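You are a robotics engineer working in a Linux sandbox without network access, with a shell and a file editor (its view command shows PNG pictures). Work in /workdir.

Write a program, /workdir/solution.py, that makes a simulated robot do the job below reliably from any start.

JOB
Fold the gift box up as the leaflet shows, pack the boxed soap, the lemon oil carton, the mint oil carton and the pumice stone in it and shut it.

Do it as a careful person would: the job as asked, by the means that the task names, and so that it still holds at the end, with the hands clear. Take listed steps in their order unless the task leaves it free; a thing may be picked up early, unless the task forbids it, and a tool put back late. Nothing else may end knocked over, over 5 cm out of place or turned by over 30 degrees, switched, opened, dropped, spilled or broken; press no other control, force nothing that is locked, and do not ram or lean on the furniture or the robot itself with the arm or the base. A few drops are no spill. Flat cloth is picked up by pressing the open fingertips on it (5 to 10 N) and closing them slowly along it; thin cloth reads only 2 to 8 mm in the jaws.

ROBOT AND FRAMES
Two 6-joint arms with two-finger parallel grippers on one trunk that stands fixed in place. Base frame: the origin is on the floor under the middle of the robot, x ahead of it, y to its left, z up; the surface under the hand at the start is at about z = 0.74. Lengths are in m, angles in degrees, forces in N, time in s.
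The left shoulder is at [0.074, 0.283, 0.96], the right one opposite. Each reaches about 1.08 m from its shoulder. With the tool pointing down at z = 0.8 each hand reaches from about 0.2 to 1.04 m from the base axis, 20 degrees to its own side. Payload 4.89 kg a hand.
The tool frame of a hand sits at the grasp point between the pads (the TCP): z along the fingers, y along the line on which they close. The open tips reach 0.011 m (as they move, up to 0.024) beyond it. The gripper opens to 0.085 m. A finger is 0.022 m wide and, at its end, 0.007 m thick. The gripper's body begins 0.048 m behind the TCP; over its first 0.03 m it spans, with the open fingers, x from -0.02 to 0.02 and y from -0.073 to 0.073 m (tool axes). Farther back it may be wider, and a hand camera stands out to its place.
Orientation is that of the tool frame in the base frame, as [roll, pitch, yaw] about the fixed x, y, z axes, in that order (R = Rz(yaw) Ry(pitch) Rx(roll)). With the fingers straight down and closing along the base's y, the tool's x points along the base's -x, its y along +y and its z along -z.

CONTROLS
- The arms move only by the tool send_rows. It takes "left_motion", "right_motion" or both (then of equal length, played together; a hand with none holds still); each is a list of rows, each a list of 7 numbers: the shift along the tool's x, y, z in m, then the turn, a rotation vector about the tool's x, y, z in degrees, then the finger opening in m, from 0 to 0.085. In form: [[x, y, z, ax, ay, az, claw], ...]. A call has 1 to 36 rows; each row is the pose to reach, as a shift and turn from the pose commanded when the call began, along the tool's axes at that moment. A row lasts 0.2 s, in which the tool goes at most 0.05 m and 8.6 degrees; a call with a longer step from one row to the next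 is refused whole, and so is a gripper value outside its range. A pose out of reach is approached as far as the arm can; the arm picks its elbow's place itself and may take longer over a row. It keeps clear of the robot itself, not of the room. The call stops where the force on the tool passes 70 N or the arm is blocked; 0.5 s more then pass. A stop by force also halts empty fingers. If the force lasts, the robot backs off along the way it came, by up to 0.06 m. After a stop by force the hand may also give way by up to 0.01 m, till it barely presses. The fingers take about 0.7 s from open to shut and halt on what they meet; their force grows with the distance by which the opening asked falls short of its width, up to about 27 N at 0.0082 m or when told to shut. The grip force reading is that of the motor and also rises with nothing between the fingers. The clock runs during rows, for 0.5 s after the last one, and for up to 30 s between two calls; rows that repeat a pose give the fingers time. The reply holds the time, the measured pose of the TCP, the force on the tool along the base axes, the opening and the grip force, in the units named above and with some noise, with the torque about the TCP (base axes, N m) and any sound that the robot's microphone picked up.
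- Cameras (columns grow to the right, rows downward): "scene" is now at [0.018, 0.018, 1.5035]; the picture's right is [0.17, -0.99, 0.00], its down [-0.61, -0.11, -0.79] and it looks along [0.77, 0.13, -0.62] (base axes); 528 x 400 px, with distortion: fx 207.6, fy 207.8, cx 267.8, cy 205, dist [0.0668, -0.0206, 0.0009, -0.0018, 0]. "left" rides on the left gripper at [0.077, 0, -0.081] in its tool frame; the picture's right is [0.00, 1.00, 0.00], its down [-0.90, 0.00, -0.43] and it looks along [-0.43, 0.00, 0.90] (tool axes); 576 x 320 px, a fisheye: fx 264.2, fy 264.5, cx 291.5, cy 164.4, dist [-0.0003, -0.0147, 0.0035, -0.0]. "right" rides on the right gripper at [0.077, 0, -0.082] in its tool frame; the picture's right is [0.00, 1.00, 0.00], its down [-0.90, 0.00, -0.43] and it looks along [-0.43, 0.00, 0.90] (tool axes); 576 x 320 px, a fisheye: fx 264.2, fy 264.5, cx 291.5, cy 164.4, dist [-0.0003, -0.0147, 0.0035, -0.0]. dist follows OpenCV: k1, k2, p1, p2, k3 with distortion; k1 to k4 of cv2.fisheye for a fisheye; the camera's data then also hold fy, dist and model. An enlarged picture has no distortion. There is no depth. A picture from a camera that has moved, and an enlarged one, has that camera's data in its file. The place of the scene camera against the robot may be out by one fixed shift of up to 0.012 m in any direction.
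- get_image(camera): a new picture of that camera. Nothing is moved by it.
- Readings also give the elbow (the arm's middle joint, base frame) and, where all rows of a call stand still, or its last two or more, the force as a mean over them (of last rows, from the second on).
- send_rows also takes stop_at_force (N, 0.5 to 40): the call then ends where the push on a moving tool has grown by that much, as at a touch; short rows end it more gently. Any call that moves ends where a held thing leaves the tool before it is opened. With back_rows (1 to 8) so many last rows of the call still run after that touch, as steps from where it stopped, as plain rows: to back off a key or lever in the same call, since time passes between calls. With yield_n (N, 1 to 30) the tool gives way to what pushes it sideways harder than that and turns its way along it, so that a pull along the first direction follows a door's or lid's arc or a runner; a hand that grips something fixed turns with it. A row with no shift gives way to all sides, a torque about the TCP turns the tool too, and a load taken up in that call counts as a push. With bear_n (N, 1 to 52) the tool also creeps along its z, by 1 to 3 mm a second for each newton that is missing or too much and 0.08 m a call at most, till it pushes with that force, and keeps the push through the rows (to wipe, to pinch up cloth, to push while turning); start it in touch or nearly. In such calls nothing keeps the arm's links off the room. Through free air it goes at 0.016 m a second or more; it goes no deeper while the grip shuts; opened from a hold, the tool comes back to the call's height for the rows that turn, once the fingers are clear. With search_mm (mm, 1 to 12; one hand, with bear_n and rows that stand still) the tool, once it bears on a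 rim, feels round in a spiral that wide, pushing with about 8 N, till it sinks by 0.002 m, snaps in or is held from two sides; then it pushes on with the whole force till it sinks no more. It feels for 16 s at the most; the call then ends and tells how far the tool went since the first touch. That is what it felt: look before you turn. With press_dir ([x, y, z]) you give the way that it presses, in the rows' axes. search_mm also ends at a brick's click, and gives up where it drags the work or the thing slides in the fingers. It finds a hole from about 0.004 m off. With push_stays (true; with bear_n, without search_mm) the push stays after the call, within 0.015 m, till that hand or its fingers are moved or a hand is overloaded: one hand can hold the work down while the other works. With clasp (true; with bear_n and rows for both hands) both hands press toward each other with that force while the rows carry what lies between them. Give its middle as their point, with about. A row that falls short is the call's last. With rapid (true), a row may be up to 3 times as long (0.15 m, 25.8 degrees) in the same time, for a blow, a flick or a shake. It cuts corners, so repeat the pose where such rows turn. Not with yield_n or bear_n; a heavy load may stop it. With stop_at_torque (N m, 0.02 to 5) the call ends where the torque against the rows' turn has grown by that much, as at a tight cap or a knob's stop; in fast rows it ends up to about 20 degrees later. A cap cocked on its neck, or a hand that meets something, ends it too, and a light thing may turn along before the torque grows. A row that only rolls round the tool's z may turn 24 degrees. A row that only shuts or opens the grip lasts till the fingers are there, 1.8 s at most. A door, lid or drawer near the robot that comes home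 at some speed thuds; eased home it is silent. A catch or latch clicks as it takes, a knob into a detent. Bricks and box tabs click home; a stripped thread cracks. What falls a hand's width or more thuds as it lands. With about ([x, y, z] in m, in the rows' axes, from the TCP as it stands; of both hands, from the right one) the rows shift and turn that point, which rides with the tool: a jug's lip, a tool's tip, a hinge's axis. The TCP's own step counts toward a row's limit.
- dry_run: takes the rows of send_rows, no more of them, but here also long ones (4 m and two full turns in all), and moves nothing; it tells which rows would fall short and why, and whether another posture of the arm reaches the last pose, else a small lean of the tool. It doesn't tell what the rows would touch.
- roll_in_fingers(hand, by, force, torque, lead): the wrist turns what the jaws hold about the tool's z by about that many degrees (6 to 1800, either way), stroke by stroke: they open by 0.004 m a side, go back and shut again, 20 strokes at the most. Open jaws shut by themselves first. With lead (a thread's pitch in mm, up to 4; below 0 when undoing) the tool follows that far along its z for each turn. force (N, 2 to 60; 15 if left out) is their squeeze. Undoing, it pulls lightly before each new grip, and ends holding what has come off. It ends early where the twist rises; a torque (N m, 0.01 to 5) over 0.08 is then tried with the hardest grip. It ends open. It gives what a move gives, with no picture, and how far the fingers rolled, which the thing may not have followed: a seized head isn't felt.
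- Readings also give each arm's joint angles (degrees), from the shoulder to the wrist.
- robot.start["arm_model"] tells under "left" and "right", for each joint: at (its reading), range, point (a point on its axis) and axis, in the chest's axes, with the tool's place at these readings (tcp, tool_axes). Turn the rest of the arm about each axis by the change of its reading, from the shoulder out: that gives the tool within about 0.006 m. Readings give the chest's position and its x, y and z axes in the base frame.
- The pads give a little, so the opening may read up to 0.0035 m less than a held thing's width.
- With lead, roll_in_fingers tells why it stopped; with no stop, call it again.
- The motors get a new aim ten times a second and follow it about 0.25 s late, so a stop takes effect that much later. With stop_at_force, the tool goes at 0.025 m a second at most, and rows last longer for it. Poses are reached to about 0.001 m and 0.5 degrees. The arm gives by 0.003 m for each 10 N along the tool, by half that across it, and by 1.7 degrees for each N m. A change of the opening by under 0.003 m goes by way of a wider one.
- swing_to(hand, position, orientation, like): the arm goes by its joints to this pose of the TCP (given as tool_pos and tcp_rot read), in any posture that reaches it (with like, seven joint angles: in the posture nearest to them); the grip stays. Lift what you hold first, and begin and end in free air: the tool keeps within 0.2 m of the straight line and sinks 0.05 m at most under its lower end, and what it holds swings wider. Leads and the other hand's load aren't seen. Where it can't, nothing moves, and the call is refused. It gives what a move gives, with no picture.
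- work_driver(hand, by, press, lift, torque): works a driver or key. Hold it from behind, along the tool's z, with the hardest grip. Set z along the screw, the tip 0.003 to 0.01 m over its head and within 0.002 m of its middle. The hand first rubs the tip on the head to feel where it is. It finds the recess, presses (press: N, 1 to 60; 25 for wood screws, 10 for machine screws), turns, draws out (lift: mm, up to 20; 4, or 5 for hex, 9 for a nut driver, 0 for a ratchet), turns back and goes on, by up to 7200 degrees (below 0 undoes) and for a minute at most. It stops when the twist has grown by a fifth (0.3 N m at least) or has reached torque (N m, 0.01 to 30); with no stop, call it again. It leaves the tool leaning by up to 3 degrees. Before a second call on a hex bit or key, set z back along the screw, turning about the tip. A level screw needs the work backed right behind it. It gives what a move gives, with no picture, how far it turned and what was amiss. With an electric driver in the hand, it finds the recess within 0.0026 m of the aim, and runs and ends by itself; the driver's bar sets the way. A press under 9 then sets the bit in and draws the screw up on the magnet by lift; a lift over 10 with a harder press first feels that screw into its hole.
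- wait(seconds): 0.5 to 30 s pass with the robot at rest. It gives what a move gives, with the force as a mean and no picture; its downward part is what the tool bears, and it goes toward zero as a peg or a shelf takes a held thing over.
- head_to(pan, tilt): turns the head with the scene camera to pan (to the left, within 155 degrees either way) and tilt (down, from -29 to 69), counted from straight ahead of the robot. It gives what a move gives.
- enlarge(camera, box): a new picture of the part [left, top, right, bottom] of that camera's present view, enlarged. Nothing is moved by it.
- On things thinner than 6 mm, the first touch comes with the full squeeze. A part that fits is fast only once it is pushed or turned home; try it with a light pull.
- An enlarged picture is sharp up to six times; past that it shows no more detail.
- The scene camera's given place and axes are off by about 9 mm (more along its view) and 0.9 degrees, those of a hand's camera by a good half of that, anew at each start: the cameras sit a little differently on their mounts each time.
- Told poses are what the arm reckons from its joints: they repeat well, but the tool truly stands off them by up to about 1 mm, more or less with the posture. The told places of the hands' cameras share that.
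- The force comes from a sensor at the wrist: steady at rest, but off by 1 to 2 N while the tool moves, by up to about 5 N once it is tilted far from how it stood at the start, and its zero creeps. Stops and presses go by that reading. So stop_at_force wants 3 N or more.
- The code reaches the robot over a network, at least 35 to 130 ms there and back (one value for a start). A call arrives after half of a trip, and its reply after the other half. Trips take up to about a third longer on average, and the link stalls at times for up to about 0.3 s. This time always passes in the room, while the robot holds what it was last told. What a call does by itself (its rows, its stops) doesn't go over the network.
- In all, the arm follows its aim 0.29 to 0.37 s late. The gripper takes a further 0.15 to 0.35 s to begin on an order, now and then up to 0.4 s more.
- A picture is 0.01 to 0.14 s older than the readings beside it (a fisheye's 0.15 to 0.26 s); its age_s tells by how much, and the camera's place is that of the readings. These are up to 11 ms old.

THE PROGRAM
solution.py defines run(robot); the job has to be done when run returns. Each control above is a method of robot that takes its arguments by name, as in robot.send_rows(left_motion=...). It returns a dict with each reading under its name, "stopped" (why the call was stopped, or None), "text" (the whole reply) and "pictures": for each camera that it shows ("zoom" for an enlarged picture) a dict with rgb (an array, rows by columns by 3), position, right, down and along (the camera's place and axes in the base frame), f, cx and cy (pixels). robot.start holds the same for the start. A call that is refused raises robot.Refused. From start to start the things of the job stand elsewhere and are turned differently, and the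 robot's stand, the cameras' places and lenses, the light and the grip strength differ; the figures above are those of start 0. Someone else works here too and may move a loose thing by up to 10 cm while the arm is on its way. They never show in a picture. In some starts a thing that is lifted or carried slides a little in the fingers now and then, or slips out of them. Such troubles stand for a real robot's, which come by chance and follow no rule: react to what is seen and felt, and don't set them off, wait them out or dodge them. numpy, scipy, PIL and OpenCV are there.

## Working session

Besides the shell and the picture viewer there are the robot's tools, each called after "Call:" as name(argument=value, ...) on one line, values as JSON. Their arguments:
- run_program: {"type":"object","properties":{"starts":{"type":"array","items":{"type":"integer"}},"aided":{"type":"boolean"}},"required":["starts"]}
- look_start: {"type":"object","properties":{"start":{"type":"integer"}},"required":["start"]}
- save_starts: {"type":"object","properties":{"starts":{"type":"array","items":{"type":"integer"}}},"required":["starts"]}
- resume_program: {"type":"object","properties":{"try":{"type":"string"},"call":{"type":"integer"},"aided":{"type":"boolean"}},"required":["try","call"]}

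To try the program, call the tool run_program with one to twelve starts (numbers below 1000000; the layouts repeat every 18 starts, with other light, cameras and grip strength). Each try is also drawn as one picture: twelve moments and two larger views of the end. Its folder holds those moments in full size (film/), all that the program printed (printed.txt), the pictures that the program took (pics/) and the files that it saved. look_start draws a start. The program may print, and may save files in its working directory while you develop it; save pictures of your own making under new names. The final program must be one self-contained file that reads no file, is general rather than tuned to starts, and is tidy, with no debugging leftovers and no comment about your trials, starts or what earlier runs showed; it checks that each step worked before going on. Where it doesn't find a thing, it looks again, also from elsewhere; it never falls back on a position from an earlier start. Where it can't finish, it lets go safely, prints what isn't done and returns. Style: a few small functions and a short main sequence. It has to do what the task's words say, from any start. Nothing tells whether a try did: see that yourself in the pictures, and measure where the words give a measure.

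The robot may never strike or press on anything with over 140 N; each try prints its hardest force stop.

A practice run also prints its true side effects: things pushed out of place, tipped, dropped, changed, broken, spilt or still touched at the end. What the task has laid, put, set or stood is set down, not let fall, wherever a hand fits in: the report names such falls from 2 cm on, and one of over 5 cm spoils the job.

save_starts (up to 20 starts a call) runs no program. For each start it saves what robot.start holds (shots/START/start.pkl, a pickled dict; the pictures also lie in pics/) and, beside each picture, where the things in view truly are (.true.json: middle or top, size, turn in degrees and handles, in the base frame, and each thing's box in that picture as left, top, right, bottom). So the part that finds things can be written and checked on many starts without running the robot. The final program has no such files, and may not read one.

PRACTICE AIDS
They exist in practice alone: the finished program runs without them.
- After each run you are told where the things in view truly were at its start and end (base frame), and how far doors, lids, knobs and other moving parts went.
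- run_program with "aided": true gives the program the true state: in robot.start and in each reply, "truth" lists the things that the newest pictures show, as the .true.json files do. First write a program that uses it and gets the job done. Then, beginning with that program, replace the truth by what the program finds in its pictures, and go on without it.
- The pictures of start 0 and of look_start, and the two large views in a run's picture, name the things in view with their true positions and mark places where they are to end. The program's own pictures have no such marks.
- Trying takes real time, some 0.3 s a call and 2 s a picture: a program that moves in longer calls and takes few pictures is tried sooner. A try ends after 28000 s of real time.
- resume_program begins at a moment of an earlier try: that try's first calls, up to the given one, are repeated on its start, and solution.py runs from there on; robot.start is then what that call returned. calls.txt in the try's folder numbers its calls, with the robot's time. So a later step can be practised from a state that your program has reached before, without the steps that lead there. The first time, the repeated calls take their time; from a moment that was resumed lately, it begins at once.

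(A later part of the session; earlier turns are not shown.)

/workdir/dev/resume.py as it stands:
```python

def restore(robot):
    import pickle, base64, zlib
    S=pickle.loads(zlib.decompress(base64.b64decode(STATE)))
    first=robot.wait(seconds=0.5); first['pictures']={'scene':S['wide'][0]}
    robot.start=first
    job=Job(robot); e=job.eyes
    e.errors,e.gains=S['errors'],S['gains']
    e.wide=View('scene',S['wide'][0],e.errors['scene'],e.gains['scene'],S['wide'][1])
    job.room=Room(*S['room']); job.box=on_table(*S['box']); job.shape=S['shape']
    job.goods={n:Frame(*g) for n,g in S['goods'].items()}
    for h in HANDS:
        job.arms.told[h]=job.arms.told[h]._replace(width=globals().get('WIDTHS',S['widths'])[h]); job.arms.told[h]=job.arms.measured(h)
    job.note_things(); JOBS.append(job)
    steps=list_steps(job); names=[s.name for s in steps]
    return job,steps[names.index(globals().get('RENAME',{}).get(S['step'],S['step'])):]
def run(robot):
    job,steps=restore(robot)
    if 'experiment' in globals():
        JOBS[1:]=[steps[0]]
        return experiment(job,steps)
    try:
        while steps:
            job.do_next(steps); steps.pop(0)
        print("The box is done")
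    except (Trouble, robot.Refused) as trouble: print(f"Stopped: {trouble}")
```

```bash
cd /workdir; cat src/d_motion.py src/h_main.py
```

```text
# ---------------------------------------------------------------- moving the arms

NOTCH = 3.4


def between(start, end, part):
    twist = Rotation.from_matrix(start.axes.T @ end.axes).as_rotvec()
    return Pose(start.tip + part * (end.tip - start.tip), start.axes @ Rotation.from_rotvec(part * twist).as_matrix(),
                start.width + part * (end.width - start.width))


def tcp(at):
    return at.tip - at.axes[:, 2] * tip_length(at.width)


def rows_needed(start, end, stride):
    shift = max(np.linalg.norm(end.tip - start.tip), np.linalg.norm(tcp(end) - tcp(start)))
    twist = np.degrees(Rotation.from_matrix(start.axes.T @ end.axes).magnitude())
    return max(1, int(np.ceil(max(shift / stride, twist / min(8, 2 * stride)) - 1e-6)))


def row(start, end):
    """One row for the robot.  The opening goes in notches, since the gripper makes a detour for a finer step."""
    twist = Rotation.from_matrix(start.axes.T @ end.axes).as_rotvec(degrees=True)
    shift = (tcp(end) - tcp(start)) @ start.axes / 1000
    return [float(value) for value in (*shift, *twist, np.clip(round(end.width / NOTCH) * NOTCH, 0, 85) / 1000)]


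class Arms:
    """Sends paths to the robot and keeps track of the poses it has been told."""

    def __init__(self, robot):
        self.robot, self.reply, self.heard = robot, robot.start, ""
        self.things = cKDTree([(0, 0, -TABLE)])
        self.told = {hand: pose(Z, None, min(85, self.width(hand))) for hand in HANDS}
        self.told = {hand: self.measured(hand) for hand in HANDS}

    def width(self, hand):
        return 1000 * self.reply[f"{hand}_width"]

    def holds(self, hand):
        return self.width(hand) > self.told[hand].width + NOTCH * 0.6

    def force(self, hand):
        return np.array(self.reply.get(f"{hand}_mean force") or self.reply[f"{hand}_ft_force"])

    def measured(self, hand):
        axes = Rotation.from_euler("xyz", self.reply[f"{hand}_tcp_rot"], degrees=True).as_matrix()
        width = self.told[hand].width
        return pose(1000 * np.array(self.reply[f"{hand}_tool_pos"]) - Z * TABLE + axes[:, 2] * tip_length(width),
                    axes, width)

    def lag(self, hand):
        return np.linalg.norm(self.measured(hand).tip - self.told[hand].tip)

    def wait(self, seconds):
        self.reply = self.robot.wait(seconds=seconds)

    def move(self, paths, stride, carrying=False, **options):
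        """Plays equally long paths, at most `stride` mm a row.  Tells whether a touch ended them."""
        rows, last = {hand: [] for hand in paths}, dict(self.told)
        for ends in zip(*paths.values()):
            count = max(rows_needed(last[hand], end, stride) for hand, end in zip(paths, ends))
            for hand, end in zip(paths, ends):
                rows[hand] += [between(last[hand], end, part / count) for part in range(1, count + 1)]
                last[hand] = end
        while all(rows.values()):
            sent = {hand: rest[:36] for hand, rest in rows.items()}
            self.reply = self.robot.send_rows(**options, **{
                f"{hand}_motion": [row(self.told[hand], at) for at in part] for hand, part in sent.items()})
            self.heard += str(self.reply.get("heard") or "")
            self.told.update({hand: part[-1] for hand, part in sent.items()})
            stopped = self.reply["stopped"]
            if stopped:
                return self.after_stop(stopped, rows, stride, carrying, options)
            if "out of reach" in self.reply["text"] and max(map(self.lag, paths)) > 8:
                self.told = {hand: self.measured(hand) for hand in HANDS}
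                raise Trouble("a pose was out of reach")
            rows = {hand: rest[36:] for hand, rest in rows.items()}
        return False

    def after_stop(self, stopped, rows, stride, carrying, options):
        """Card that slides off the fingers also stops a call; then the rest of it is played."""
        done = re.search(r"row (\d+)", stopped)
        done = int(done.group(1)) if done else 1
        for hand, rest in rows.items():
            self.told[hand] = rest[min(done, len(rest)) - 1]
        self.told = {hand: self.measured(hand) for hand in HANDS}
        if "as was asked" in stopped:
            return True
        if carrying or "left the tool" not in stopped:
            raise Trouble(stopped)
        return self.move({hand: rest[min(done, len(rest) - 1):] for hand, rest in rows.items()}, stride, **options)

    def press(self, hand, direction, newtons, path, stride=20, **options):
        """Pushes with a set force all along a path."""
        self.move({hand: path}, stride, bear_n=newtons,
                  press_dir=[float(value) for value in direction @ self.told[hand].axes], **options)
        self.told[hand] = self.measured(hand)

    def settle(self, hand):
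        """In free air, where a hand follows its orders, takes out what pressing has added to them."""
        self.told[hand] = between(self.told[hand], self.measured(hand), 0.9 if self.lag(hand) > 1.5 else 0.3)

    def balls(self, hand):
        return posture(hand, self.told[hand]).balls

    def travel(self, hand, end, carrying=False):
        """Draws a hand back from among the things, then goes round them and the other arm."""
        start = backed(self.told[hand], 75) if self.told[hand].tip[2] < 60 else self.told[hand]
        path = free_way(hand, start, end, self.things, self.balls(other(hand)), 35 if carrying else 18)
        self.move({hand: [between(self.told[hand], start, 0.3), start] + path}, 24 if carrying else 45, carrying)
        self.settle(hand)


class Hand:
    """One arm, commanded in some frame.  In the odd ways of a step its fingers are swapped."""

    def __init__(self, arms, name, frame, way=0):
        self.arms, self.name, self.frame, self.way, self.flip = arms, name, frame, way, way % 2

    def within(self, frame):
        return Hand(self.arms, self.name, self.frame(frame), self.way)

    def world(self, path):
        return [self.frame(flipped(at) if self.flip else at) for at in path]

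    def local(self, at):
        return self.frame.inverse()(flipped(at) if self.flip else at)

    def where(self):
        return self.local(self.arms.measured(self.name))

    def force(self):
        return self.arms.force(self.name) @ self.frame.axes

    def go(self, path, stride, **options):
        return self.arms.move({self.name: self.world(path)}, stride, **options)

    def fly(self, path, stride=20, **options):
        """A move that ends in free air."""
        self.go(path, stride, **options)
        self.arms.settle(self.name)

    def travel(self, at, **options):
        self.arms.travel(self.name, *self.world([at]), **options)

    def touch(self, at, stride, newtons=3):
        """Goes toward a pose and tells whether something stopped it."""
        return self.go([at], stride, stop_at_force=newtons)

    def press(self, direction, newtons, seconds, **options):
        still = [self.arms.told[self.name]] * round(5 * seconds)
        self.arms.press(self.name, self.frame.axes @ direction, newtons, still, **options)

    def grip(self, width):
        """Sets the opening, with the TCP kept still, and returns what it then reads."""
        at = self.arms.told[self.name]
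        at = pose(tcp(at) + at.axes[:, 2] * tip_length(width), at.axes, width)
        self.arms.move({self.name: [at] * 5}, 20)
        return self.arms.width(self.name)


def sweep(hand, stops):
    """Poses from stop to stop, with the last joint turning evenly and so within its range."""
    path = []
    for start, end in zip(stops, stops[1:]):
        rolls = posture(hand, stack([start, end])).roll
        tilt = np.degrees(np.linalg.norm(end.axes[:, 2] - start.axes[:, 2]))
        count = int(max(np.linalg.norm(end.tip - start.tip) / 36, (np.ptp(rolls) + tilt) / 7)) + 1
        for part in np.arange(1, count + 1) / count:
            def mix(first, second):
                return first + part * (second - first)
            path.append(rolled_to(hand, mix(start.tip, end.tip), unit(mix(start.axes[:, 2], end.axes[:, 2])),
                                  mix(*rolls), mix(start.width, end.width)))
    return path


def free_way(hand, start, end, things, other_balls, wanted):
    """A path through the air that keeps clear of the things, the table and the other arm."""
    def clearance(poses):
        slack, _, balls = posture(hand, poses)
        return np.min([slack + 5, gaps(balls, things).min(1), gap_between(other_balls, balls),
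                       (balls[..., 2] - BALL_RADII).min(1)], axis=0)

    at_ends = clearance(stack([start, end]))
    random, tried = np.random.default_rng(0), []
    for attempt in range(200):
        stops = [start, end]
        if attempt:
            homeward = unit((SHOULDER[hand] - end.tip) * [1, 1, 0])
            spread = min(20 + 3 * attempt, 130)
            detours = [random.normal(0, spread, 3) * [1, 1, 0.5] + (Z + homeward / 2) * spread for _ in stops]
            stops[1:1] = [at._replace(tip=at.tip + detour) for at, detour in zip(stops, detours)]
        path = sweep(hand, stops)
        poses = stack(path)
        from_ends = np.linalg.norm(poses.tip[:, None] - [start.tip, end.tip], axis=-1)
        needed = np.minimum(wanted, (at_ends - 3 + 0.15 * from_ends).min(1))
        tried.append(((clearance(poses) - needed).min(), path))
        if tried[-1][0] >= 0:
            break
    spare, path = max(tried, key=lambda option: option[0])
    if spare < -10:
        raise Trouble(f"there is no free way for the {hand} hand")
    return path


# ---------------------------------------------------------------- the job

TRIES = 5


class Job:
    """The arms, the cameras and all that is known of the room, the box and the goods."""

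    def __init__(self, robot):
        self.robot, self.arms = robot, Arms(robot)
        self.eyes = Eyes(robot, self.arms)
        self.room = self.box = None
        self.shape, self.goods, self.views = dict(FLAT), {}, []

    def survey(self):
        """Finds the blank, the table and the goods, turning the head to other sides if need be."""
        pan, tilt = self.robot.start["head pan, tilt"]
        for attempt, swing in enumerate((0, 0, -25, 25, -55, 55)):
            if attempt:
                self.robot.head_to(pan=pan + swing, tilt=(tilt + 42) / 2)
            ahead = np.array([distance * heading(pan + swing + side)
                              for distance in range(600, 1101, 50) for side in range(-27, 28, 3)])
            for hand in HANDS:
                tips = [distance * heading(-side * SIDES[hand]) + 290 * Z
                        for distance in (680, 760, 840, 920) for side in (55, 65, 75, 85)]
                self.unblock(hand, [rolled_to(hand, tip, -Z, 0, 85) for tip in tips], ahead)
            try:
                return self.take_stock()
            except Trouble as trouble:
                print(f"survey: {trouble}")
        raise Trouble("the things of the job were not found")

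    def take_stock(self):
        """Looks at the blank from several sides, which also tells how the cameras sit."""
        eyes = self.eyes
        wide = eyes.overview()
        self.box = search_box(wide, FLAT)
        if not self.box:
            raise Trouble("the blank is not in sight")
        wide = eyes.balanced(wide, self.box)
        self.room, board = search_room(wide, self.box)
        views = [eyes.close_up(self.box(card_points(FLAT)))]
        goods_view = eyes.close_up(board + 150 * np.array([X, -X, Y, -Y]))
        views.append(eyes.balanced(self.view_from_above(self.box((0, 40, 0))), self.box))
        self.stand_back(other(views[-1].camera))
        views += [eyes.balanced(eyes.view(hand), self.box) for hand in HANDS]
        self.box, fitting = eyes.calibrate(views, self.box)
        if fitting < 0.85:
            raise Trouble("the views of the blank disagree")
        eyes.wide = eyes.renewed(wide)
        self.room, board = search_room(eyes.wide, self.box)
        self.goods = {name: Frame(board) for name in GOODS}
        self.search_goods([name for name in GOODS if not self.find_good(name, eyes.renewed(goods_view), 190)])

    def goods_points(self, but=None):
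        return np.vstack([np.empty((0, 3))] + [frame(block_points(GOODS[name].size))
                                               for name, frame in self.goods.items() if name != but])

    def note_things(self):
        card = self.box(card_points(self.shape))
        self.arms.things = cKDTree(np.vstack([self.room.obstacles.data, card, self.goods_points()]))

    def unblock(self, hand, poses, points):
        """Takes a hand to the first of the poses in which its arm hides least of the points."""
        slack, roll, balls = posture(hand, stack(poses))
        cramped = (slack < 15) | (abs(roll) > 170) | (gaps(balls, self.arms.things).min(1) < 10)
        hidden = hidden_share(balls, self.eyes.head, points)
        for index in np.argsort(cramped + hidden + 0.003 * np.arange(len(poses)))[:4]:
            with suppress(Trouble):
                return self.arms.travel(hand, poses[index])

    def stand_back(self, *hands):
        """Takes hands to where they hide nothing and their cameras see the box."""
        self.note_things()
        points = np.vstack([self.box(card_points(self.shape)), self.goods_points()[::4]])
        for hand in hands:
            offsets = [distance * heading(bearing(self.box.origin) - side * SIDES[hand])
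                       for distance in (320, 400, 480) for side in (112, 127, 97, 142, 82)]
            self.unblock(hand, [pose(self.box.origin + offset + 270 * Z, down(bearing(offset), 18), 85)
                                for offset in offsets], points)

    def view_from_above(self, point):
        """A picture from the nearer hand, held over a point for that moment."""
        hand = nearer(point)
        inward = bearing(point) + 100 * SIDES[hand]
        self.note_things()
        self.arms.travel(hand, pose(point + 215 * Z + 50 * heading(inward), down(inward), 85))
        view = self.eyes.view(hand)
        self.stand_back(hand)
        return view

    def let_go(self):
        for hand in filter(self.arms.holds, HANDS):
            Hand(self.arms, hand, self.box).grip(min(85, self.arms.width(hand) + 20))
        self.stand_back(*HANDS)

    def look(self, before=None):
        """With the hands clear, finds the box and how far its creases have come from the angles `before`."""
        before = before or {}
        shapes = [{**self.shape, **{name: angle + part * (self.shape[name] - angle) for name, angle in before.items()}}
                  for part in ((1, 0.5, 0) if before else (1,))]
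        outline = np.vstack([card_points(shape) for shape in shapes])
        hand_views = [self.eyes.view(hand) for hand in HANDS]
        for attempt in range(4):
            self.views = [self.eyes.close_up(self.box(outline)), *hand_views]
            fits = [fit_box(self.views, self.box, shape) for shape in shapes]
            scores = [sum(view.mismatch(box, shape) for view in self.views) + 150 * index
                      for index, (box, shape, _) in enumerate(fits)]
            box, shape, fitting = fits[np.argmin(scores)]
            if fitting > 0.72:
                self.box = box
                self.shape.update({name: ear_angle(self.views, box, shape, name) if "ear" in name else shape[name]
                                   for name in before})
                return self.note_things()
            self.box = search_box(self.eyes.overview(), shapes[attempt % len(shapes)], self.box.origin, 450) or self.box
        raise Trouble("the box is not to be made out")

    def confirm(self):
        """With a hand over the box, makes sure that it still stands where it did, as far as that shows."""
        for camera in ("scene", *sorted(HANDS, key=lambda hand: -self.arms.told[hand].tip[2])):
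            view = self.eyes.view(camera) if camera in HANDS else self.eyes.close_up(self.box(card_points(self.shape)))
            if view.area(view.silhouette(self.box, self.shape), self.box) > 18000:
                box, _, fitting = fit_box([view], self.box, self.shape)
                if fitting < 0.6 or np.hypot(*(box.origin - self.box.origin)[:2]) > 6:
                    raise Trouble("the box is no longer where it stood")
                return

    def find_good(self, name, view, half):
        """Looks for one of the goods round its last known place, on the board or off it."""
        last = self.goods[name]
        score, frame = search_good(view, name, last.origin, half, range(0, 180, 10))
        if score < (0.5 if GOODS[name].bulge else 0.3):
            return False
        level = BOARD if self.room.ground.query(frame.origin[:2])[0] < 9 else 0
        _, frame = search_good(view, name, frame.origin * [1, 1, 0] + Z * level, 90,
                               place_of(frame)[2] + np.arange(-12, 13, 2))
        yaw = place_of(last)[2]
        self.goods[name] = Frame(frame.origin, turn(Z, yaw + wrap(place_of(frame)[2] - yaw, 180)))
        self.note_things()
        return True

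    def search_goods(self, names):
        """Looks farther afield for goods, with each camera in turn and then from above."""
        for name in names:
            last = self.goods[name].origin
            around = last + np.array([X, -X, Y, -Y])[:, None] * [[180], [380]]
            views = [partial(self.eyes.close_up, around[:, 0]), partial(self.eyes.close_up, around[:, 1]),
                     *(partial(self.eyes.view, hand) for hand in HANDS),
                     *(partial(self.view_from_above, point) for point in (self.box.origin, last))]
            if not any(self.find_good(name, view(), 500) for view in views):
                raise Trouble(f"the {name} is not in sight")

    def make_room(self, steps):
        """Slides the box, where need be, to a place at which the next steps can be done."""
        if self.room.margins(steps[:1], place_of(self.box), 6):
            return
        outline = card_points(self.shape)
        goal, margins = self.room.work_place(steps, outline, place_of(self.box))
        for _ in range(6):
            slide(self, self.room.slide_toward(outline, place_of(self.box), goal))
            self.look()
            if len(self.room.margins(steps, place_of(self.box), min(15, min(margins) - 4))) >= len(margins):
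                return
            if effort(place_of(self.box), goal) < 0.1:
                return

    def attempt(self, step):
        choice = self.room.choose(step, self.box)
        if choice.margin <= 0:
            raise Trouble("it is out of reach")
        lead = Hand(self.arms, choice.hand, self.box, choice.lead)
        helper = Hand(self.arms, other(choice.hand), self.box)
        if step.helpers is not None and step.helpers.tip.shape[1] == 1:
            pin(self, helper, pick(step.helpers, (choice.helper, 0)), 22)
        else:
            helper.flip = choice.helper == 1
        step.action(self, lead, helper)
        self.shape.update(step.result)
        self.stand_back(lead.name, *[helper.name] * (step.helpers is not None))

    def do_next(self, steps):
        """Does the first of the steps, and again until it is seen to have worked."""
        step = steps[0]
        for _ in range(TRIES):
            before = {name: self.shape[name] for name in step.result}
            try:
                self.make_room(steps)
                self.attempt(step)
            except Trouble as trouble:
                print(f"{step.name}: {trouble}")
                self.let_go()
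                self.shape.update(step.result)
            self.look(before)
            if step.check(self):
                return
        raise Trouble(f"could not {step.name}")


def run(robot):
    job, steps = Job(robot), []
    try:
        job.survey()
        steps = list_steps(job)
        while steps:
            job.do_next(steps)
            steps.pop(0)
        print("The box is folded, packed and shut.")
    except (Trouble, robot.Refused) as trouble:
        print(f"Stopped: {trouble}.  Not done:", ", ".join(step.name for step in steps) or "everything")
        if steps:
            with suppress(Trouble, robot.Refused):
                job.let_go()
```

```bash
cd /workdir; cat dev/lg.sh dev/res.sh dev/x_roll.py dev/trace.py dev/opt.py; ls runs | tail -30
```

```text
#!/bin/bash
# usage: lg.sh 051_start22 'pattern' [lines] [nth]
awk -v pat="$2" -v nth=${4:-1} '/^==/ && $0 ~ pat {k++} k>=nth' /workdir/runs/$1/log.txt | sed 's/stopped in row/ROW/; s/; the commanded pose is now the measured one//; s/the held thing left the tool/LEFT/; s/(\(left\|right\) hand)//; s/the push on the tool.*as was asked.*\(  \)/TOUCH /; s/^     //' | cut -c1-170 | head -${3:-20}
#!/bin/bash
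# usage: res.sh runs/X/NNN_state.pkl [more files]
cd /workdir; p=$1; shift
python3 -c "
import sys,zlib,base64,os
print('STATE=%r'%base64.b64encode(zlib.compress(open('$p','rb').read())).decode())
print('N0=%d'%int(os.environ.get('N0',os.path.basename('$p')[:3])))" > /tmp/state.py
dev/build.sh dev/opt.py /tmp/state.py dev/resume.py "$@" dev/trace.py
WIDTHS={'left':85,'right':85}
def experiment(job,steps):
    step=steps[0]; choice=job.room.choose(step,job.box)
    hand=Hand(job.arms,choice.hand,job.box,choice.lead); helper=Hand(job.arms,other(choice.hand),job.box)
    pin(job,helper,pick(step.helpers,(choice.helper,0)),22)
    hand=hand.within(on_table(0,DY,0))
    approach,rise,over,lower=roll_paths(); up,off=rim_paths()
    hand.travel(approach[0]); hand.fly(approach[1:]); hand.go(rise,8)
    hand.go(over,4); hand.go(up[:2],4); hand.go(up[2:],4)
    hand.press(-Z,16,2)
    hand.go(off[:2],4); hand.go(off[2:6],4); hand.go(off[6:],4)
    for i in range(0,8,2): hand.go([at for at in lower[i:i+2] for _ in range(2)],4)
    pinch_walls(hand); hand.grip(30)
    over_rim = pose((0, -68, 52), down(0))
    hand.fly([opened(raised(over_rim, 15), 30)] + [raised(over_rim, 15)] * 4 + [over_rim]); hand.press(-Z, 20, 3)
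DY=0
BOXLOG=1

def _trace():
    import pickle, time, traceback, os
    G=globals(); T={}; fresh={}; N=[G.get('N0',0)]; t0=time.time(); J=G['JOBS']=[]; LIMIT=G.get('LIMIT',1900); MAXFAIL=G.get('MAXFAIL',3); fails=[0]
    TN={'front':'front wall','rim':'wall top','inner':'inner wall','back':'back wall','lid':'lid','flap':'lid flap'}
    for s in HANDS: TN.update({f'{s} side':f'{s} side',f'{s} front ear':f'{s} front ear',f'{s} back ear':f'{s} back ear',f'{s} wing':f'{s} lid wing'})
    ab=lambda n:''.join(w[0] for w in n.split()) if ' ' in n else n[:3]
    tp=lambda t:np.array([t['centre'][0]*1000,t['centre'][1]*1000,t['yaw']])
    log=open('log.txt','w'); f=lambda a:' '.join('%.1f'%x for x in a)
    def P(*a): print(*a,file=log,flush=True)
    G['P']=P
    def say(*a): P('!!',*a); print(*a) if 'Stopped' in str(a) or 'The box is' in str(a) else 0
    class Proxy:
        def __init__(s,r): s.r,s.start,s.Refused=r,r.start,r.Refused
        def __getattr__(s,k):
            def call(**a):
                if time.time()-t0>LIMIT: P('TIME LIMIT'); raise SystemExit
                r=getattr(s.r,k)(**a); N[0]+=1
                for t in r.get('truth',[]): T[t['name']]=fresh[t['name']]=t
                if 'reach' in r.get('text',''): P('TEXT',r['text'][:500].replace('\n',' | '))
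                if k=='send_rows':
                    h=[h for h in HANDS if h+'_motion' in a]
                    if J and J[0].box:
                        A=J[0].arms; old=A.reply; A.reply=r; B=J[0].box
                        P(f"     #{N[0]} {r['t']:.0f}s n{len(a[h[0]+'_motion'])}",*[f"{x[0]} {f(B.inverse()(A.measured(x).tip))} w{A.width(x):.1f} F {f(A.force(x)@B.axes)}" for x in h],(r['stopped'] or '')[:110],r.get('heard') or '',
                          ' '.join(f"{ab(n)}={t['now']:.0f}" for n in J[1:] and J[1].result or () for t in r.get('truth',[]) if t['name']=='gift box '+TN[n]),*['box '+f(B.inverse()(np.array(t['centre'])*1000-Z*741)) for t in r.get('truth',[]) if t['name']=='gift box' and G.get('BOXLOG')]); A.reply=old
                return r
            return call
    def wrap_(cls,name,after=None,before=None):
        o=getattr(cls,name)
        def w(self,*a,**k):
            if before: before(self,*a)
            r=o(self,*a,**k)
            if after: after(self,r,*a)
            return r
        setattr(cls,name,w)
    def err(box): return f(difference(tp(T['gift box']),place_of(box))) if 'gift box' in T else ''
    def dump(tag,job,views,**k):
        pickle.dump(dict(views=[(v.camera,v.lens,v.arms) for v in views],errors=job.eyes.errors,gains=job.eyes.gains,box=place_of(job.box),shape=dict(job.shape),truth=dict(T),**k),open(f'{N[0]:03d}_{tag}.pkl','wb'))
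    def state(job):
        return dict(errors=job.eyes.errors,gains=job.eyes.gains,box=place_of(job.box),shape=dict(job.shape),wide=(job.eyes.wide.lens,job.eyes.wide.arms),room=(job.room.normal[:2],job.room.offset,np.array(job.room.obstacles.data)),goods={n:(g.origin,g.axes) for n,g in job.goods.items()},widths={h:job.arms.told[h].width for h in HANDS})
    def looked(job,r,*a):
        P(f"  look #{N[0]} at",f(place_of(job.box)),'err',err(job.box),'fit %.2f'%fit_box(job.views,job.box,job.shape)[2],' '.join(f"{ab(n)}={x:.0f}/{fresh.get('gift box '+TN[n],{}).get('now',np.nan):.0f}" for n,x in job.shape.items() if abs(x)>2))
        dump('look',job,job.views,before=a[0] if a else None); fresh.clear()
    wrap_(Job,'look',looked)
    wrap_(Job,'confirm',lambda job,r:P('  confirmed err',err(job.box)))
    sg=search_good; SC=[]
    def sg_(*a): r=sg(*a); SC.append(r[0]); return r
    G['search_good']=sg_
    def good(job,r,name,view,half):
        d=difference(tp(T[name]),place_of(job.goods[name])) if name in T else np.zeros(3); d[2]=wrap(d[2],180)
        P('  good',name,view.camera,r,np.round(SC,2),'err',f(d),'z',job.goods[name].origin[2]); SC.clear(); dump('good',job,[view],name=name,at=job.goods[name].origin)
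    wrap_(Job,'find_good',good)
    def cal(e,r,views,box): P('  calibrated err',err(r[0]),'fit %.2f'%r[1],{k:f(v) for k,v in e.errors.items()}); dump('cal',J[0],views+[e.wide])
    wrap_(Eyes,'calibrate',cal)
    wrap_(Job,'survey',before=lambda job:J.append(job),after=lambda job,r:P('  room',round(bearing(job.room.normal)),round(job.room.offset),len(job.room.obstacles.data)))
    def att(job,step):
        c=job.room.choose(step,job.box); h=''; J[1:]=[step]
        if c.helper is not None:
            z=-step.helpers.axes[c.helper,0][:,2]; h=f'{f(step.helpers.tip[c.helper,0,:2])} to {bearing(z):.0f} lean {np.degrees(np.arccos(z[2])):.0f}'
        P(f'== #{N[0]} real {time.time()-t0:.0f} cpu {time.process_time():.0f}',step.name,'%.0f'%c.margin,c.hand,c.lead,h)
        pickle.dump(dict(state(job),step=step.name),open(f'{N[0]:03d}_state.pkl','wb'))
        if G.get('STOP_AT') and step.name.startswith(G['STOP_AT']): raise SystemExit
        fails[0]+=J[2:3]==[] and last[0]==step.name; last[0]=step.name
        if fails[0]>MAXFAIL: P('TOO MANY FAILS'); raise SystemExit
    last=[None]; wrap_(Job,'attempt',before=att)
    wrap_(Room,'work_place',lambda room,r,*a:P(f'  goal cpu {time.process_time():.0f}',f(r[0]),np.round(r[1])))
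    ps=plan_slide
    def plan(job,goal):
        r=ps(job,goal); P('  slide',r[0],f(r[1].tip),'toward',f(goal),'to',f(place_of(r[2][-1]))); return r
    G['plan_slide']=plan
    real_print=print
    def pr(*a,**k):
        if k: return real_print(*a,**k)
        P('!!',*a); real_print(str(' '.join(map(str,a)))[:110])
    G['print']=pr
    r0=run
    def run_(robot):
        try: r0(Proxy(robot))
        except SystemExit: pass
        except Exception: P(traceback.format_exc()); real_print(traceback.format_exc()[-400:])
        real_print('last:',last[0],'real %.0f'%(time.time()-t0))
    G['run']=run_
_trace()
LIMIT=2600
MAXFAIL=5
051_start20
051_start21
051_start22
051_start23
051_start24
051_start25
051_start26
051_start27
051_start29
051_start30
051_start31
052_start31
053_start31
054_start31
055_start31
056_start31
057_start31
058_start31
059_start19
059_start28
059_start32
059_start33
059_start34
059_start35
059_start39
059_start49
059_start50
059_start51
059_start52
059_start53
```

```bash
cd /workdir; for s in 19 28 32 33 34 35 39 49 50 51 52 53; do echo "#### $s"; dev/lg.sh 059_start$s 'roll the inner' 16 | grep -v '^  conf' | tail -n +6 | cut -c1-140; done
```

```text
#### 19
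#218 539s n3 r 0.0 -188.2 24.5 w40.3 F 1.5 -1.9 -1.6   fro=40 rim=1 inn=1 ls=83 rs=82
#219 543s n17 r 0.4 -93.5 67.6 w40.3 F 0.5 -3.5 -2.5   fro=89 rim=5 inn=4 ls=83 rs=82
#220 546s n13 r -0.2 -62.5 55.4 w40.9 F 0.3 -2.4 3.9   fro=92 rim=50 inn=13 ls=82 rs=81
#221 549s n9 r -0.2 -51.2 58.4 w21.7 F -0.4 -1.4 3.8   fro=92 rim=55 inn=10 ls=82 rs=81
#222 553s n15 r -0.2 -50.9 46.9 w20.8 F -0.0 -0.5 12.2   fro=91 rim=77 inn=10 ls=87 rs=87
#223 556s n12 r 0.4 -61.4 37.3 w45.3 F -1.3 -0.9 4.5   fro=91 rim=84 inn=11 ls=89 rs=89
#224 562s n22 r -0.2 -61.3 7.6 w25.7 F -0.6 2.8 6.3   fro=89 rim=98 inn=59 ls=91 rs=91
#225 564s n4 r -0.5 -67.5 5.9 w9.3 F 0.6 -6.5 6.4   fro=90 rim=71 inn=110 ls=88 rs=88
#226 566s n5 r -0.6 -67.6 5.6 w9.3 F -0.2 -0.0 12.6   fro=90 rim=71 inn=109 ls=88 rs=88
#227 569s n5 r -0.4 -67.5 5.3 w30.4 F -0.0 0.6 0.1   fro=90 rim=76 inn=103 ls=88 rs=88
#### 28
#144 385s n3 l -0.2 -188.3 24.5 w40.9 F -0.8 -1.2 1.8   fro=40 rim=1 inn=1 ls=81 rs=82
#145 389s n17 l -0.5 -93.8 69.1 w40.9 F -0.1 -2.6 0.8   fro=87 rim=5 inn=4 ls=81 rs=82
#146 392s n13 l 0.2 -62.3 56.0 w41.3 F -0.5 -2.3 5.5   fro=93 rim=47 inn=13 ls=80 rs=81
#147 394s n9 l 0.2 -52.2 59.2 w20.8 F 0.7 -1.6 3.7   fro=92 rim=53 inn=10 ls=81 rs=81
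#148 398s n15 l 0.1 -50.5 47.3 w21.1 F -0.9 0.6 11.9   fro=91 rim=72 inn=14 ls=85 rs=85
#149 401s n12 l -0.2 -62.0 37.8 w44.6 F -0.1 -0.4 6.9   fro=91 rim=85 inn=10 ls=89 rs=88
#150 407s n22 l 0.4 -57.5 17.7 w35.6 F -0.8 6.7 25.4   fro=89 rim=98 inn=58 ls=91 rs=91
#151 408s n4 l 0.4 -57.6 15.8 w35.6 F -0.1 12.7 20.2   fro=88 rim=98 inn=59 ls=91 rs=91
#152 410s n4 l 0.2 -60.7 21.0 w27.1 F -0.6 10.1 22.9   fro=88 rim=98 inn=60 ls=91 rs=91
#153 412s n4 l 0.2 -63.3 21.2 w18.5 F 0.2 3.6 22.8   fro=88 rim=96 inn=62 ls=91 rs=91
#### 32
#155 440s n3 l -0.1 -188.0 25.1 w41.2 F -0.1 0.3 1.4   fro=41 rim=1 inn=1 ls=84 rs=83
#156 444s n17 l -0.1 -93.8 68.0 w41.2 F 1.1 -2.0 0.2   fro=89 rim=4 inn=4 ls=84 rs=83
#157 448s n13 l -0.6 -62.3 55.3 w42.8 F -0.2 -1.4 5.8   fro=92 rim=49 inn=13 ls=84 rs=82
#158 450s n9 l -0.1 -52.2 58.5 w22.4 F 0.2 -1.6 3.6   fro=91 rim=54 inn=10 ls=84 rs=82
#159 454s n15 l -0.2 -51.4 46.9 w20.8 F -0.5 -0.4 11.9   fro=91 rim=77 inn=10 ls=87 rs=87
#160 457s n12 l -0.3 -61.3 37.6 w45.6 F -1.7 -0.0 6.3   fro=91 rim=85 inn=10 ls=88 rs=88
#161 461s n22 l 0.1 -57.6 14.8 w32.0 F -0.6 1.4 0.7 ROW 18 : LEFT  fro=88 rim=97 inn=48 ls=90 rs=90
#162 463s n4 l -0.5 -60.5 11.2 w24.8 F -0.3 1.6 1.6 ROW 4 : LEFT  fro=88 rim=95 inn=59 ls=90 rs=90
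#163 465s n1 l 0.7 -61.5 9.6 w24.8 F -0.6 3.7 0.3   fro=88 rim=96 inn=62 ls=90 rs=90
#164 467s n4 l 0.3 -63.1 11.0 w19.6 F 0.0 3.5 1.4   fro=88 rim=85 inn=78 ls=89 rs=89
#### 33
#144 421s n3 r 0.4 -188.2 24.6 w40.5 F 0.5 1.5 0.1   fro=41 rim=1 inn=1 ls=83 rs=83
#145 425s n17 r 0.3 -94.5 67.6 w40.5 F 1.3 -0.4 0.5   fro=89 rim=5 inn=4 ls=83 rs=83
#146 428s n13 r 1.0 -62.7 56.0 w41.2 F 0.3 -0.7 5.3   fro=92 rim=48 inn=13 ls=82 rs=82
#147 431s n9 r 1.0 -52.4 58.8 w20.7 F 0.4 -1.6 3.4   fro=91 rim=51 inn=10 ls=82 rs=82
#148 435s n15 r 1.1 -50.8 48.2 w21.2 F -1.6 0.7 12.3   fro=91 rim=70 inn=12 ls=85 rs=85
#149 438s n11 r -0.2 -62.7 36.3 w45.5 F 0.6 1.1 6.5   fro=91 rim=87 inn=11 ls=89 rs=89
#150 443s n22 r -0.9 -62.0 4.8 w25.3 F -2.6 4.0 5.6   fro=89 rim=97 inn=61 ls=90 rs=90
#151 446s n4 r 0.3 -68.5 3.1 w9.2 F -2.6 -7.4 5.4   fro=90 rim=73 inn=107 ls=88 rs=88
#152 448s n5 r 0.3 -68.5 2.8 w9.2 F 1.2 2.0 10.7   fro=90 rim=73 inn=107 ls=88 rs=88
#153 451s n5 r -0.1 -68.7 3.2 w31.3 F -0.0 0.6 -0.0   fro=90 rim=76 inn=103 ls=88 rs=88
#### 34
#219 581s n3 r 0.4 -189.2 24.5 w41.2 F 0.7 1.1 -0.7   fro=41 rim=1 inn=1 ls=82 rs=82
#220 586s n17 r 0.4 -94.7 67.7 w40.8 F 0.3 0.2 -1.4   fro=87 rim=4 inn=4 ls=81 rs=82
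#221 589s n13 r 1.0 -61.8 57.3 w43.2 F 0.5 -0.1 6.5   fro=92 rim=38 inn=13 ls=81 rs=81
#222 591s n9 r 1.1 -52.3 58.0 w22.4 F 0.5 -2.5 2.2   fro=93 rim=42 inn=10 ls=81 rs=81
#223 595s n15 r 1.1 -50.9 49.0 w22.4 F -1.5 -0.4 12.9   fro=92 rim=58 inn=10 ls=82 rs=82
#224 598s n11 r -0.2 -61.3 37.2 w49.1 F 1.7 1.4 6.1   fro=84 rim=70 inn=10 ls=84 rs=84
#225 603s n22 r -0.1 -58.6 10.6 w45.6 F -0.3 -0.2 3.1 ROW 21 : LEFT  fro=86 rim=83 inn=7 ls=88 rs=88
#226 604s n1 r -0.1 -61.9 10.2 w45.2 F -0.0 1.1 3.8   fro=83 rim=84 inn=7 ls=87 rs=87
#227 605s n4 r -0.1 -62.3 11.0 w44.9 F 0.3 0.7 3.6   fro=82 rim=84 inn=7 ls=87 rs=87
#228 607s n4 r -0.0 -63.7 16.3 w42.8 F -0.4 0.9 3.9 ROW 4 : LEFT  fro=81 rim=83 inn=7 ls=86 rs=86
#### 35
#144 417s n3 r 0.5 -187.8 24.7 w41.2 F -0.4 -1.1 0.1   fro=41 rim=1 inn=1 ls=82 rs=81
#145 421s n17 r 0.0 -94.5 67.8 w40.9 F -0.8 -2.9 -0.4   fro=89 rim=5 inn=4 ls=82 rs=80
#146 424s n13 r 0.4 -61.7 57.0 w41.8 F 0.1 -1.7 5.8   fro=93 rim=44 inn=13 ls=82 rs=80
#147 427s n9 r 0.5 -52.4 57.7 w22.0 F 0.3 -2.9 2.9   fro=93 rim=48 inn=10 ls=82 rs=80
#148 431s n15 r 0.6 -51.8 50.1 w20.5 F -1.0 -2.7 13.3   fro=92 rim=62 inn=7 ls=82 rs=82
#149 434s n11 r -0.7 -60.3 36.6 w47.7 F 1.2 0.9 6.6   fro=82 rim=74 inn=10 ls=83 rs=83
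#150 436s n22 r -0.9 -57.7 36.5 w44.3 F 0.8 -3.1 3.3 ROW 5 : LEFT  fro=91 rim=66 inn=6 ls=85 rs=85
#151 440s n17 r 1.8 -61.4 21.8 w36.3 F -0.8 -4.4 22.4   fro=89 rim=75 inn=10 ls=85 rs=85
#152 442s n4 r 1.8 -61.9 20.2 w36.3 F -0.4 -3.3 19.8   fro=88 rim=75 inn=10 ls=85 rs=85
#153 443s n4 r 2.0 -62.7 20.0 w36.0 F 1.7 -0.1 14.1   fro=88 rim=76 inn=10 ls=85 rs=85
#### 39
#155 408s n3 r 0.9 -188.6 24.3 w40.8 F 1.3 -0.4 -1.6   fro=40 rim=1 inn=1 ls=82 rs=84
#156 412s n17 r 0.3 -94.1 66.9 w40.8 F 1.3 -1.9 -2.4   fro=89 rim=4 inn=4 ls=82 rs=83
#157 416s n13 r 0.1 -62.7 56.3 w42.2 F 0.4 -1.6 4.5   fro=92 rim=47 inn=13 ls=81 rs=82
#158 418s n9 r 0.4 -52.8 57.1 w22.1 F 1.2 -3.2 3.0   fro=92 rim=50 inn=9 ls=81 rs=82
#159 422s n15 r 0.2 -51.3 50.0 w22.8 F 1.0 -0.1 13.2   fro=92 rim=61 inn=11 ls=82 rs=83
#160 425s n11 r 0.1 -60.9 36.9 w49.3 F 0.2 1.5 5.8   fro=82 rim=75 inn=9 ls=85 rs=85
#161 430s n22 r -0.4 -62.2 7.7 w43.5 F -0.4 1.1 7.2   fro=86 rim=93 inn=6 ls=89 rs=89
#162 431s n4 r -0.4 -62.9 5.6 w43.5 F -0.4 1.4 6.1   fro=85 rim=94 inn=6 ls=89 rs=89
#163 433s n4 r -0.2 -65.0 6.9 w43.2 F 0.8 1.3 3.5   fro=83 rim=94 inn=6 ls=89 rs=89
#164 434s n4 r -0.3 -66.7 10.6 w42.5 F -0.1 0.1 3.8   fro=81 rim=92 inn=6 ls=89 rs=89
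#### 49
#148 396s n3 r 0.5 -188.7 23.6 w40.3 F -1.2 0.0 0.5   fro=40 rim=1 inn=1 ls=82 rs=82
#149 400s n17 r 0.2 -94.3 67.8 w40.3 F -1.4 -0.9 0.5   fro=88 rim=5 inn=4 ls=81 rs=82
#150 404s n13 r 0.0 -62.7 56.2 w40.9 F 0.4 -1.7 4.2   fro=93 rim=48 inn=13 ls=80 rs=81
#151 406s n9 r 0.3 -51.9 59.2 w20.8 F 0.1 -0.9 3.8   fro=92 rim=52 inn=10 ls=81 rs=81
#152 410s n15 r -0.2 -50.8 48.5 w21.5 F 0.7 -0.0 12.7   fro=91 rim=70 inn=11 ls=85 rs=85
#153 413s n11 r 0.3 -61.3 36.5 w46.5 F -0.0 1.4 6.1   fro=88 rim=88 inn=9 ls=89 rs=89
#154 418s n22 r -0.4 -57.1 16.1 w37.6 F -0.3 10.4 19.8   fro=88 rim=98 inn=60 ls=90 rs=90
#155 419s n4 r -0.3 -57.2 14.2 w37.6 F -0.5 13.8 16.3   fro=88 rim=98 inn=60 ls=90 rs=90
#156 421s n4 r -0.2 -59.7 18.8 w31.7 F -0.7 11.3 19.6   fro=88 rim=97 inn=60 ls=90 rs=90
#157 423s n4 r -0.4 -63.3 15.3 w19.1 F -0.4 8.1 15.2 ROW 4 : LEFT  fro=88 rim=89 inn=73 ls=89 rs=89
#### 50
#144 415s n3 r 0.2 -187.7 24.4 w41.2 F 0.6 -1.3 0.3   fro=41 rim=1 inn=1 ls=81 rs=82
#145 419s n17 r 0.8 -94.2 67.4 w40.9 F 0.4 -3.3 0.2   fro=89 rim=5 inn=4 ls=81 rs=82
#146 422s n13 r 1.1 -62.0 56.4 w42.8 F -0.1 -2.3 4.9   fro=93 rim=45 inn=13 ls=80 rs=82
#147 424s n9 r 0.7 -52.0 58.0 w22.0 F 0.9 -2.7 2.7   fro=92 rim=50 inn=10 ls=80 rs=81
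#148 428s n15 r 0.8 -50.7 49.4 w22.8 F -0.4 0.2 13.2   fro=92 rim=64 inn=11 ls=83 rs=83
#149 431s n11 r -0.3 -62.0 36.8 w50.0 F 0.3 1.2 6.3   fro=81 rim=77 inn=9 ls=85 rs=85
#150 436s n22 r -0.2 -61.6 6.5 w54.3 F -0.8 2.3 5.5   fro=85 rim=96 inn=7 ls=90 rs=90
#151 438s n4 r -0.0 -62.7 6.4 w52.8 F 0.5 2.4 5.2   fro=84 rim=96 inn=7 ls=90 rs=90
#152 439s n4 r -0.2 -64.3 8.8 w49.6 F -1.2 1.7 5.2   fro=79 rim=96 inn=7 ls=90 rs=90
#153 440s n4 r -0.2 -66.6 11.4 w48.8 F 0.0 1.1 4.7   fro=77 rim=96 inn=7 ls=90 rs=90
#### 51
#144 438s n3 r -0.0 -189.0 24.2 w41.1 F -0.2 0.7 0.3   fro=41 rim=1 inn=1 ls=84 rs=84
#145 443s n17 r -0.4 -94.3 67.5 w40.8 F 0.3 -1.0 -0.6   fro=89 rim=5 inn=4 ls=83 rs=84
#146 446s n13 r 0.0 -62.3 55.9 w42.0 F 0.1 -0.7 4.5   fro=92 rim=49 inn=13 ls=83 rs=83
#147 449s n9 r -0.2 -51.7 58.9 w21.6 F 1.2 -0.3 4.7   fro=91 rim=53 inn=10 ls=83 rs=83
#148 452s n15 r 0.2 -51.6 46.0 w21.6 F -0.3 -0.5 12.1   fro=91 rim=79 inn=9 ls=87 rs=87
#149 456s n12 r -0.6 -61.9 35.6 w44.9 F 1.0 0.2 4.0   fro=91 rim=88 inn=10 ls=89 rs=89
#150 461s n22 r 0.1 -61.1 8.0 w26.4 F 1.3 1.0 7.4   fro=90 rim=98 inn=57 ls=90 rs=90
#151 463s n4 r -0.2 -62.9 6.5 w23.6 F -0.7 -0.1 6.5   fro=88 rim=93 inn=66 ls=90 rs=90
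#152 465s n4 r -0.2 -64.1 6.3 w20.4 F 1.7 3.0 1.3   fro=88 rim=85 inn=79 ls=89 rs=89
#153 467s n4 r -0.4 -67.3 6.7 w14.5 F 2.6 1.1 -0.1   fro=89 rim=72 inn=101 ls=88 rs=88
#### 52
#218 556s n3 r 0.2 -187.7 23.8 w40.5 F 1.8 0.5 1.7   fro=41 rim=1 inn=1 ls=83 rs=83
#219 560s n17 r 0.5 -94.3 68.0 w40.5 F 1.1 -1.0 0.9   fro=89 rim=5 inn=4 ls=83 rs=83
#220 564s n13 r 0.4 -62.3 56.6 w41.3 F 1.5 -0.9 5.3   fro=92 rim=48 inn=13 ls=82 rs=82
#221 566s n9 r 0.4 -51.9 58.6 w21.3 F 1.1 -1.0 3.8   fro=91 rim=53 inn=10 ls=82 rs=82
#222 570s n15 r 0.5 -51.3 47.4 w21.3 F 0.1 -0.2 12.3   fro=91 rim=72 inn=13 ls=86 rs=86
#223 573s n11 r -0.1 -60.8 36.8 w45.1 F 1.6 0.5 6.6   fro=91 rim=84 inn=10 ls=89 rs=89
#224 578s n22 r 0.2 -62.0 6.4 w25.9 F 0.5 -1.8 6.2   fro=90 rim=97 inn=59 ls=91 rs=91
#225 580s n4 r 0.1 -64.3 5.0 w21.3 F 0.1 -5.1 5.5   fro=89 rim=84 inn=80 ls=89 rs=89
#226 582s n4 r 0.2 -68.6 5.2 w9.2 F 0.8 -9.4 1.0   fro=90 rim=71 inn=109 ls=88 rs=88
#227 584s n5 r 0.2 -68.6 5.1 w9.2 F -0.3 -4.1 12.5   fro=90 rim=72 inn=108 ls=88 rs=88
#### 53
#144 420s n3 r -0.1 -188.1 24.3 w40.8 F -0.7 1.5 1.3   fro=41 rim=1 inn=1 ls=82 rs=83
#145 424s n17 r 0.1 -93.9 68.0 w40.3 F -0.5 -1.5 -0.3   fro=90 rim=5 inn=4 ls=82 rs=82
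#146 427s n13 r 0.3 -61.5 55.9 w42.5 F 0.5 -1.0 5.8   fro=92 rim=46 inn=13 ls=82 rs=82
#147 430s n9 r 0.0 -52.0 58.2 w22.1 F 0.9 -2.8 2.7   fro=92 rim=50 inn=10 ls=82 rs=82
#148 434s n15 r 0.1 -51.0 50.3 w22.1 F -1.5 -1.6 13.5   fro=92 rim=60 inn=13 ls=83 rs=83
#149 438s n11 r -0.2 -60.8 37.0 w48.0 F -0.7 2.2 5.8   fro=82 rim=78 inn=10 ls=85 rs=85
#150 443s n22 r 1.5 -62.3 9.0 w43.9 F 3.1 -0.7 10.5   fro=89 rim=86 inn=7 ls=88 rs=88
#151 444s n4 r 1.6 -62.7 6.9 w43.9 F 2.0 0.8 8.6   fro=88 rim=86 inn=7 ls=88 rs=88
#152 446s n4 r 1.1 -64.5 6.5 w43.7 F 6.1 1.4 3.3   fro=86 rim=89 inn=7 ls=88 rs=88
#153 447s n4 r 0.5 -66.2 9.7 w42.5 F 2.2 0.5 2.9   fro=84 rim=89 inn=6 ls=88 rs=88
```

```bash
cd /workdir; grep -v '^  conf' runs/058_start31/log.txt | cut -c1-175 | head -30; for s in 34 35 39 50 53; do echo "### $s"; awk '/^==.*roll the/{k++} /look #/{if(k<=1) print} k==2{exit}' runs/059_start$s/log.txt | tail -2 | cut -c1-200; done
```

```text
     #143 403s n17 l -24.9 74.7 80.9 w0.0 F 0.1 1.3 -0.5   fro=41 ls=83 rs=82 box -0.7 -2.8 0.0
     #145 407s n10 l 3.7 24.0 16.5 w0.0 F -0.2 1.7 0.0   fro=41 rim=1 ls=83 rs=82 box -0.7 -2.8 0.0
     #146 408s n5 l 3.6 24.1 9.8 w0.0 F -1.0 -2.6 15.8   fro=41 rim=1 ls=83 rs=82 box -0.7 -2.8 0.0
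     #147 412s n14 r -0.0 -197.8 82.9 w41.2 F -0.7 -1.4 -0.7   fro=41 rim=1 inn=1 ls=83 rs=82 box -0.4 -1.8 0.0
     #148 413s n3 r -0.2 -188.3 24.2 w41.2 F -1.5 -0.8 -0.4   fro=41 rim=1 inn=1 ls=83 rs=82 box -0.4 -1.8 0.0
     #149 418s n17 r -0.9 -94.0 67.8 w40.7 F -1.1 -3.0 -1.7   fro=89 rim=5 inn=4 ls=82 rs=82 box -0.4 -1.8 0.0
     #150 421s n13 r -0.7 -62.3 55.9 w41.6 F -0.6 -2.4 3.7   fro=92 rim=49 inn=13 ls=82 rs=81 box -0.4 -1.8 0.0
     #151 422s n3 r -0.7 -61.6 58.4 w41.6 F -0.8 -1.4 3.6   fro=92 rim=54 inn=12 ls=82 rs=81 box -0.4 -1.8 0.0
     #152 424s n6 r -0.9 -52.0 58.7 w21.6 F 0.2 -1.6 2.8   fro=92 rim=56 inn=10 ls=82 rs=82 box -0.4 -1.8 0.0
     #153 428s n10 r -1.1 -51.1 46.4 w20.4 F 0.4 -1.2 11.0   fro=91 rim=78 inn=9 ls=87 rs=87 box -0.4 -1.8 0.0
     #154 429s n3 r -0.6 -52.2 45.5 w20.0 F -3.0 -0.3 5.0   fro=91 rim=82 inn=9 ls=88 rs=88 box -0.4 -1.8 0.0
     #155 431s n7 r 0.6 -63.4 43.0 w44.4 F -0.5 0.3 3.8   fro=91 rim=84 inn=9 ls=88 rs=88 box -0.4 -1.8 0.0
     #156 433s n2 r 0.6 -61.9 38.3 w44.4 F 0.2 -0.7 4.0   fro=91 rim=86 inn=11 ls=89 rs=89 box -0.4 -1.8 0.0
     #157 435s n5 r 0.5 -57.1 31.6 w41.2 F -1.7 1.9 3.8   fro=89 rim=98 inn=14 ls=90 rs=90 box -0.4 -1.8 0.0
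     #158 438s n6 r 0.2 -55.1 20.3 w38.8 F -0.4 1.8 3.0   fro=90 rim=98 inn=30 ls=90 rs=90 box -0.4 -1.8 0.0
     #159 440s n6 r 0.6 -58.3 11.9 w44.8 F 0.1 0.9 2.3 stopped in row 6 (right hand): the held thing left the tool; the commanded pose is now the measured one  fro=90 rim=96 i
     #160 441s n1 r 0.1 -59.0 11.8 w30.4 F 0.3 -2.5 -4.9   fro=89 rim=96 inn=50 ls=90 rs=90 box -1.4 -1.5 0.0
     #161 444s n5 r -0.6 -61.8 12.3 w24.8 F 0.6 -0.5 -0.1 stopped in row 5 (right hand): the held thing left the tool; the commanded pose is now the measured one  fro=89 rim=9
     #162 445s n1 r -0.6 -61.8 11.5 w24.8 F 0.2 -1.7 2.4   fro=89 rim=97 inn=58 ls=90 rs=90 box -1.1 -0.6 0.0
     #163 446s n4 r -0.3 -64.0 11.6 w20.4 F -0.1 -4.8 2.1   fro=89 rim=87 inn=74 ls=89 rs=89 box -1.1 -0.6 0.0
     #164 449s n4 r 0.1 -65.5 12.3 w16.0 F -1.1 -2.3 -3.2   fro=89 rim=75 inn=94 ls=88 rs=88 box -0.1 -0.8 1.0
     #165 451s n4 r 0.1 -67.8 13.7 w9.2 F 0.6 -4.7 -6.3   fro=90 rim=71 inn=109 ls=88 rs=88 box 0.1 0.1 1.0
     #166 453s n6 r 0.2 -68.3 11.9 w9.2 F 1.0 -3.9 7.2   fro=90 rim=71 inn=109 ls=88 rs=88 box 0.1 0.1 0.0
     #167 456s n5 r 0.7 -68.0 11.8 w30.4 F -0.1 -0.7 -0.6   fro=90 rim=76 inn=103 ls=88 rs=88 box 0.1 0.1 0.0
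     #168 459s n8 r 0.1 -68.1 52.9 w0.0 F -0.1 -0.2 0.0   fro=90 rim=77 inn=102 ls=88 rs=88 box 0.1 0.1 0.0
     #169 462s n15 r 0.4 -66.1 45.0 w0.0 F 2.4 -1.9 17.0  click, click fro=91 rim=85 inn=94 ls=89 rs=89 box 0.1 0.1 0.0
### 34
  look #213 at 656.3 222.6 -0.5 err -0.7 -2.4 -0.5 fit 0.91 fro=43/41 ls=84/82 lfe=87/83 lbe=84/85 rs=83/82 rfe=84/83 rbe=84/83
  look #250 at 656.9 229.5 -0.7 err -1.1 -2.5 0.3 fit 0.86 fro=56/53 rim=43/51 inn=47/1 ls=88/84 lfe=87/89 lbe=84/85 rs=84/86 rfe=84/83 rbe=84/83
### 35
  look #138 at 655.8 222.2 -1.1 err -1.2 0.2 -0.1 fit 0.93 fro=43/41 ls=84/82 lfe=87/86 lbe=87/85 rs=81/81 rfe=84/84 rbe=87/84
  look #174 at 656.8 239.8 -1.2 err -0.2 -1.2 -0.2 fit 0.85 fro=56/53 rim=43/49 inn=47/2 ls=84/83 lfe=87/93 lbe=87/85 rs=82/87 rfe=84/84 rbe=87/84
### 39
  look #149 at 780.4 177.8 -59.8 err 0.4 1.8 0.2 fit 0.93 fro=42/40 ls=85/82 lfe=84/84 lbe=87/85 rs=81/84 rfe=81/84 rbe=87/85
  look #185 at 787.0 180.3 -59.8 err 1.0 1.3 0.2 fit 0.78 fro=67/52 rim=44/53 inn=48/1 ls=84/84 lfe=84/84 lbe=87/85 rs=85/84 rfe=81/84 rbe=87/84
### 50
  look #138 at 655.3 201.1 -0.6 err -1.7 1.1 -0.6 fit 0.87 fro=42/41 ls=83/81 lfe=84/84 lbe=84/84 rs=82/83 rfe=84/84 rbe=84/82
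  look #175 at 657.1 205.5 -0.8 err -0.9 0.5 -0.8 fit 0.80 fro=57/52 rim=43/55 inn=46/1 ls=87/82 lfe=84/89 lbe=84/84 rs=83/87 rfe=84/84 rbe=84/82
### 53
  look #138 at 656.8 226.6 -1.4 err -0.2 2.6 -0.4 fit 0.95 fro=42/41 ls=86/82 lfe=84/86 lbe=84/84 rs=83/83 rfe=84/85 rbe=87/84
  look #174 at 658.7 232.4 -1.6 err 0.7 2.4 0.4 fit 0.88 fro=58/52 rim=42/51 inn=46/1 ls=84/83 lfe=84/89 lbe=84/84 rs=85/86 rfe=84/85 rbe=87/84
```

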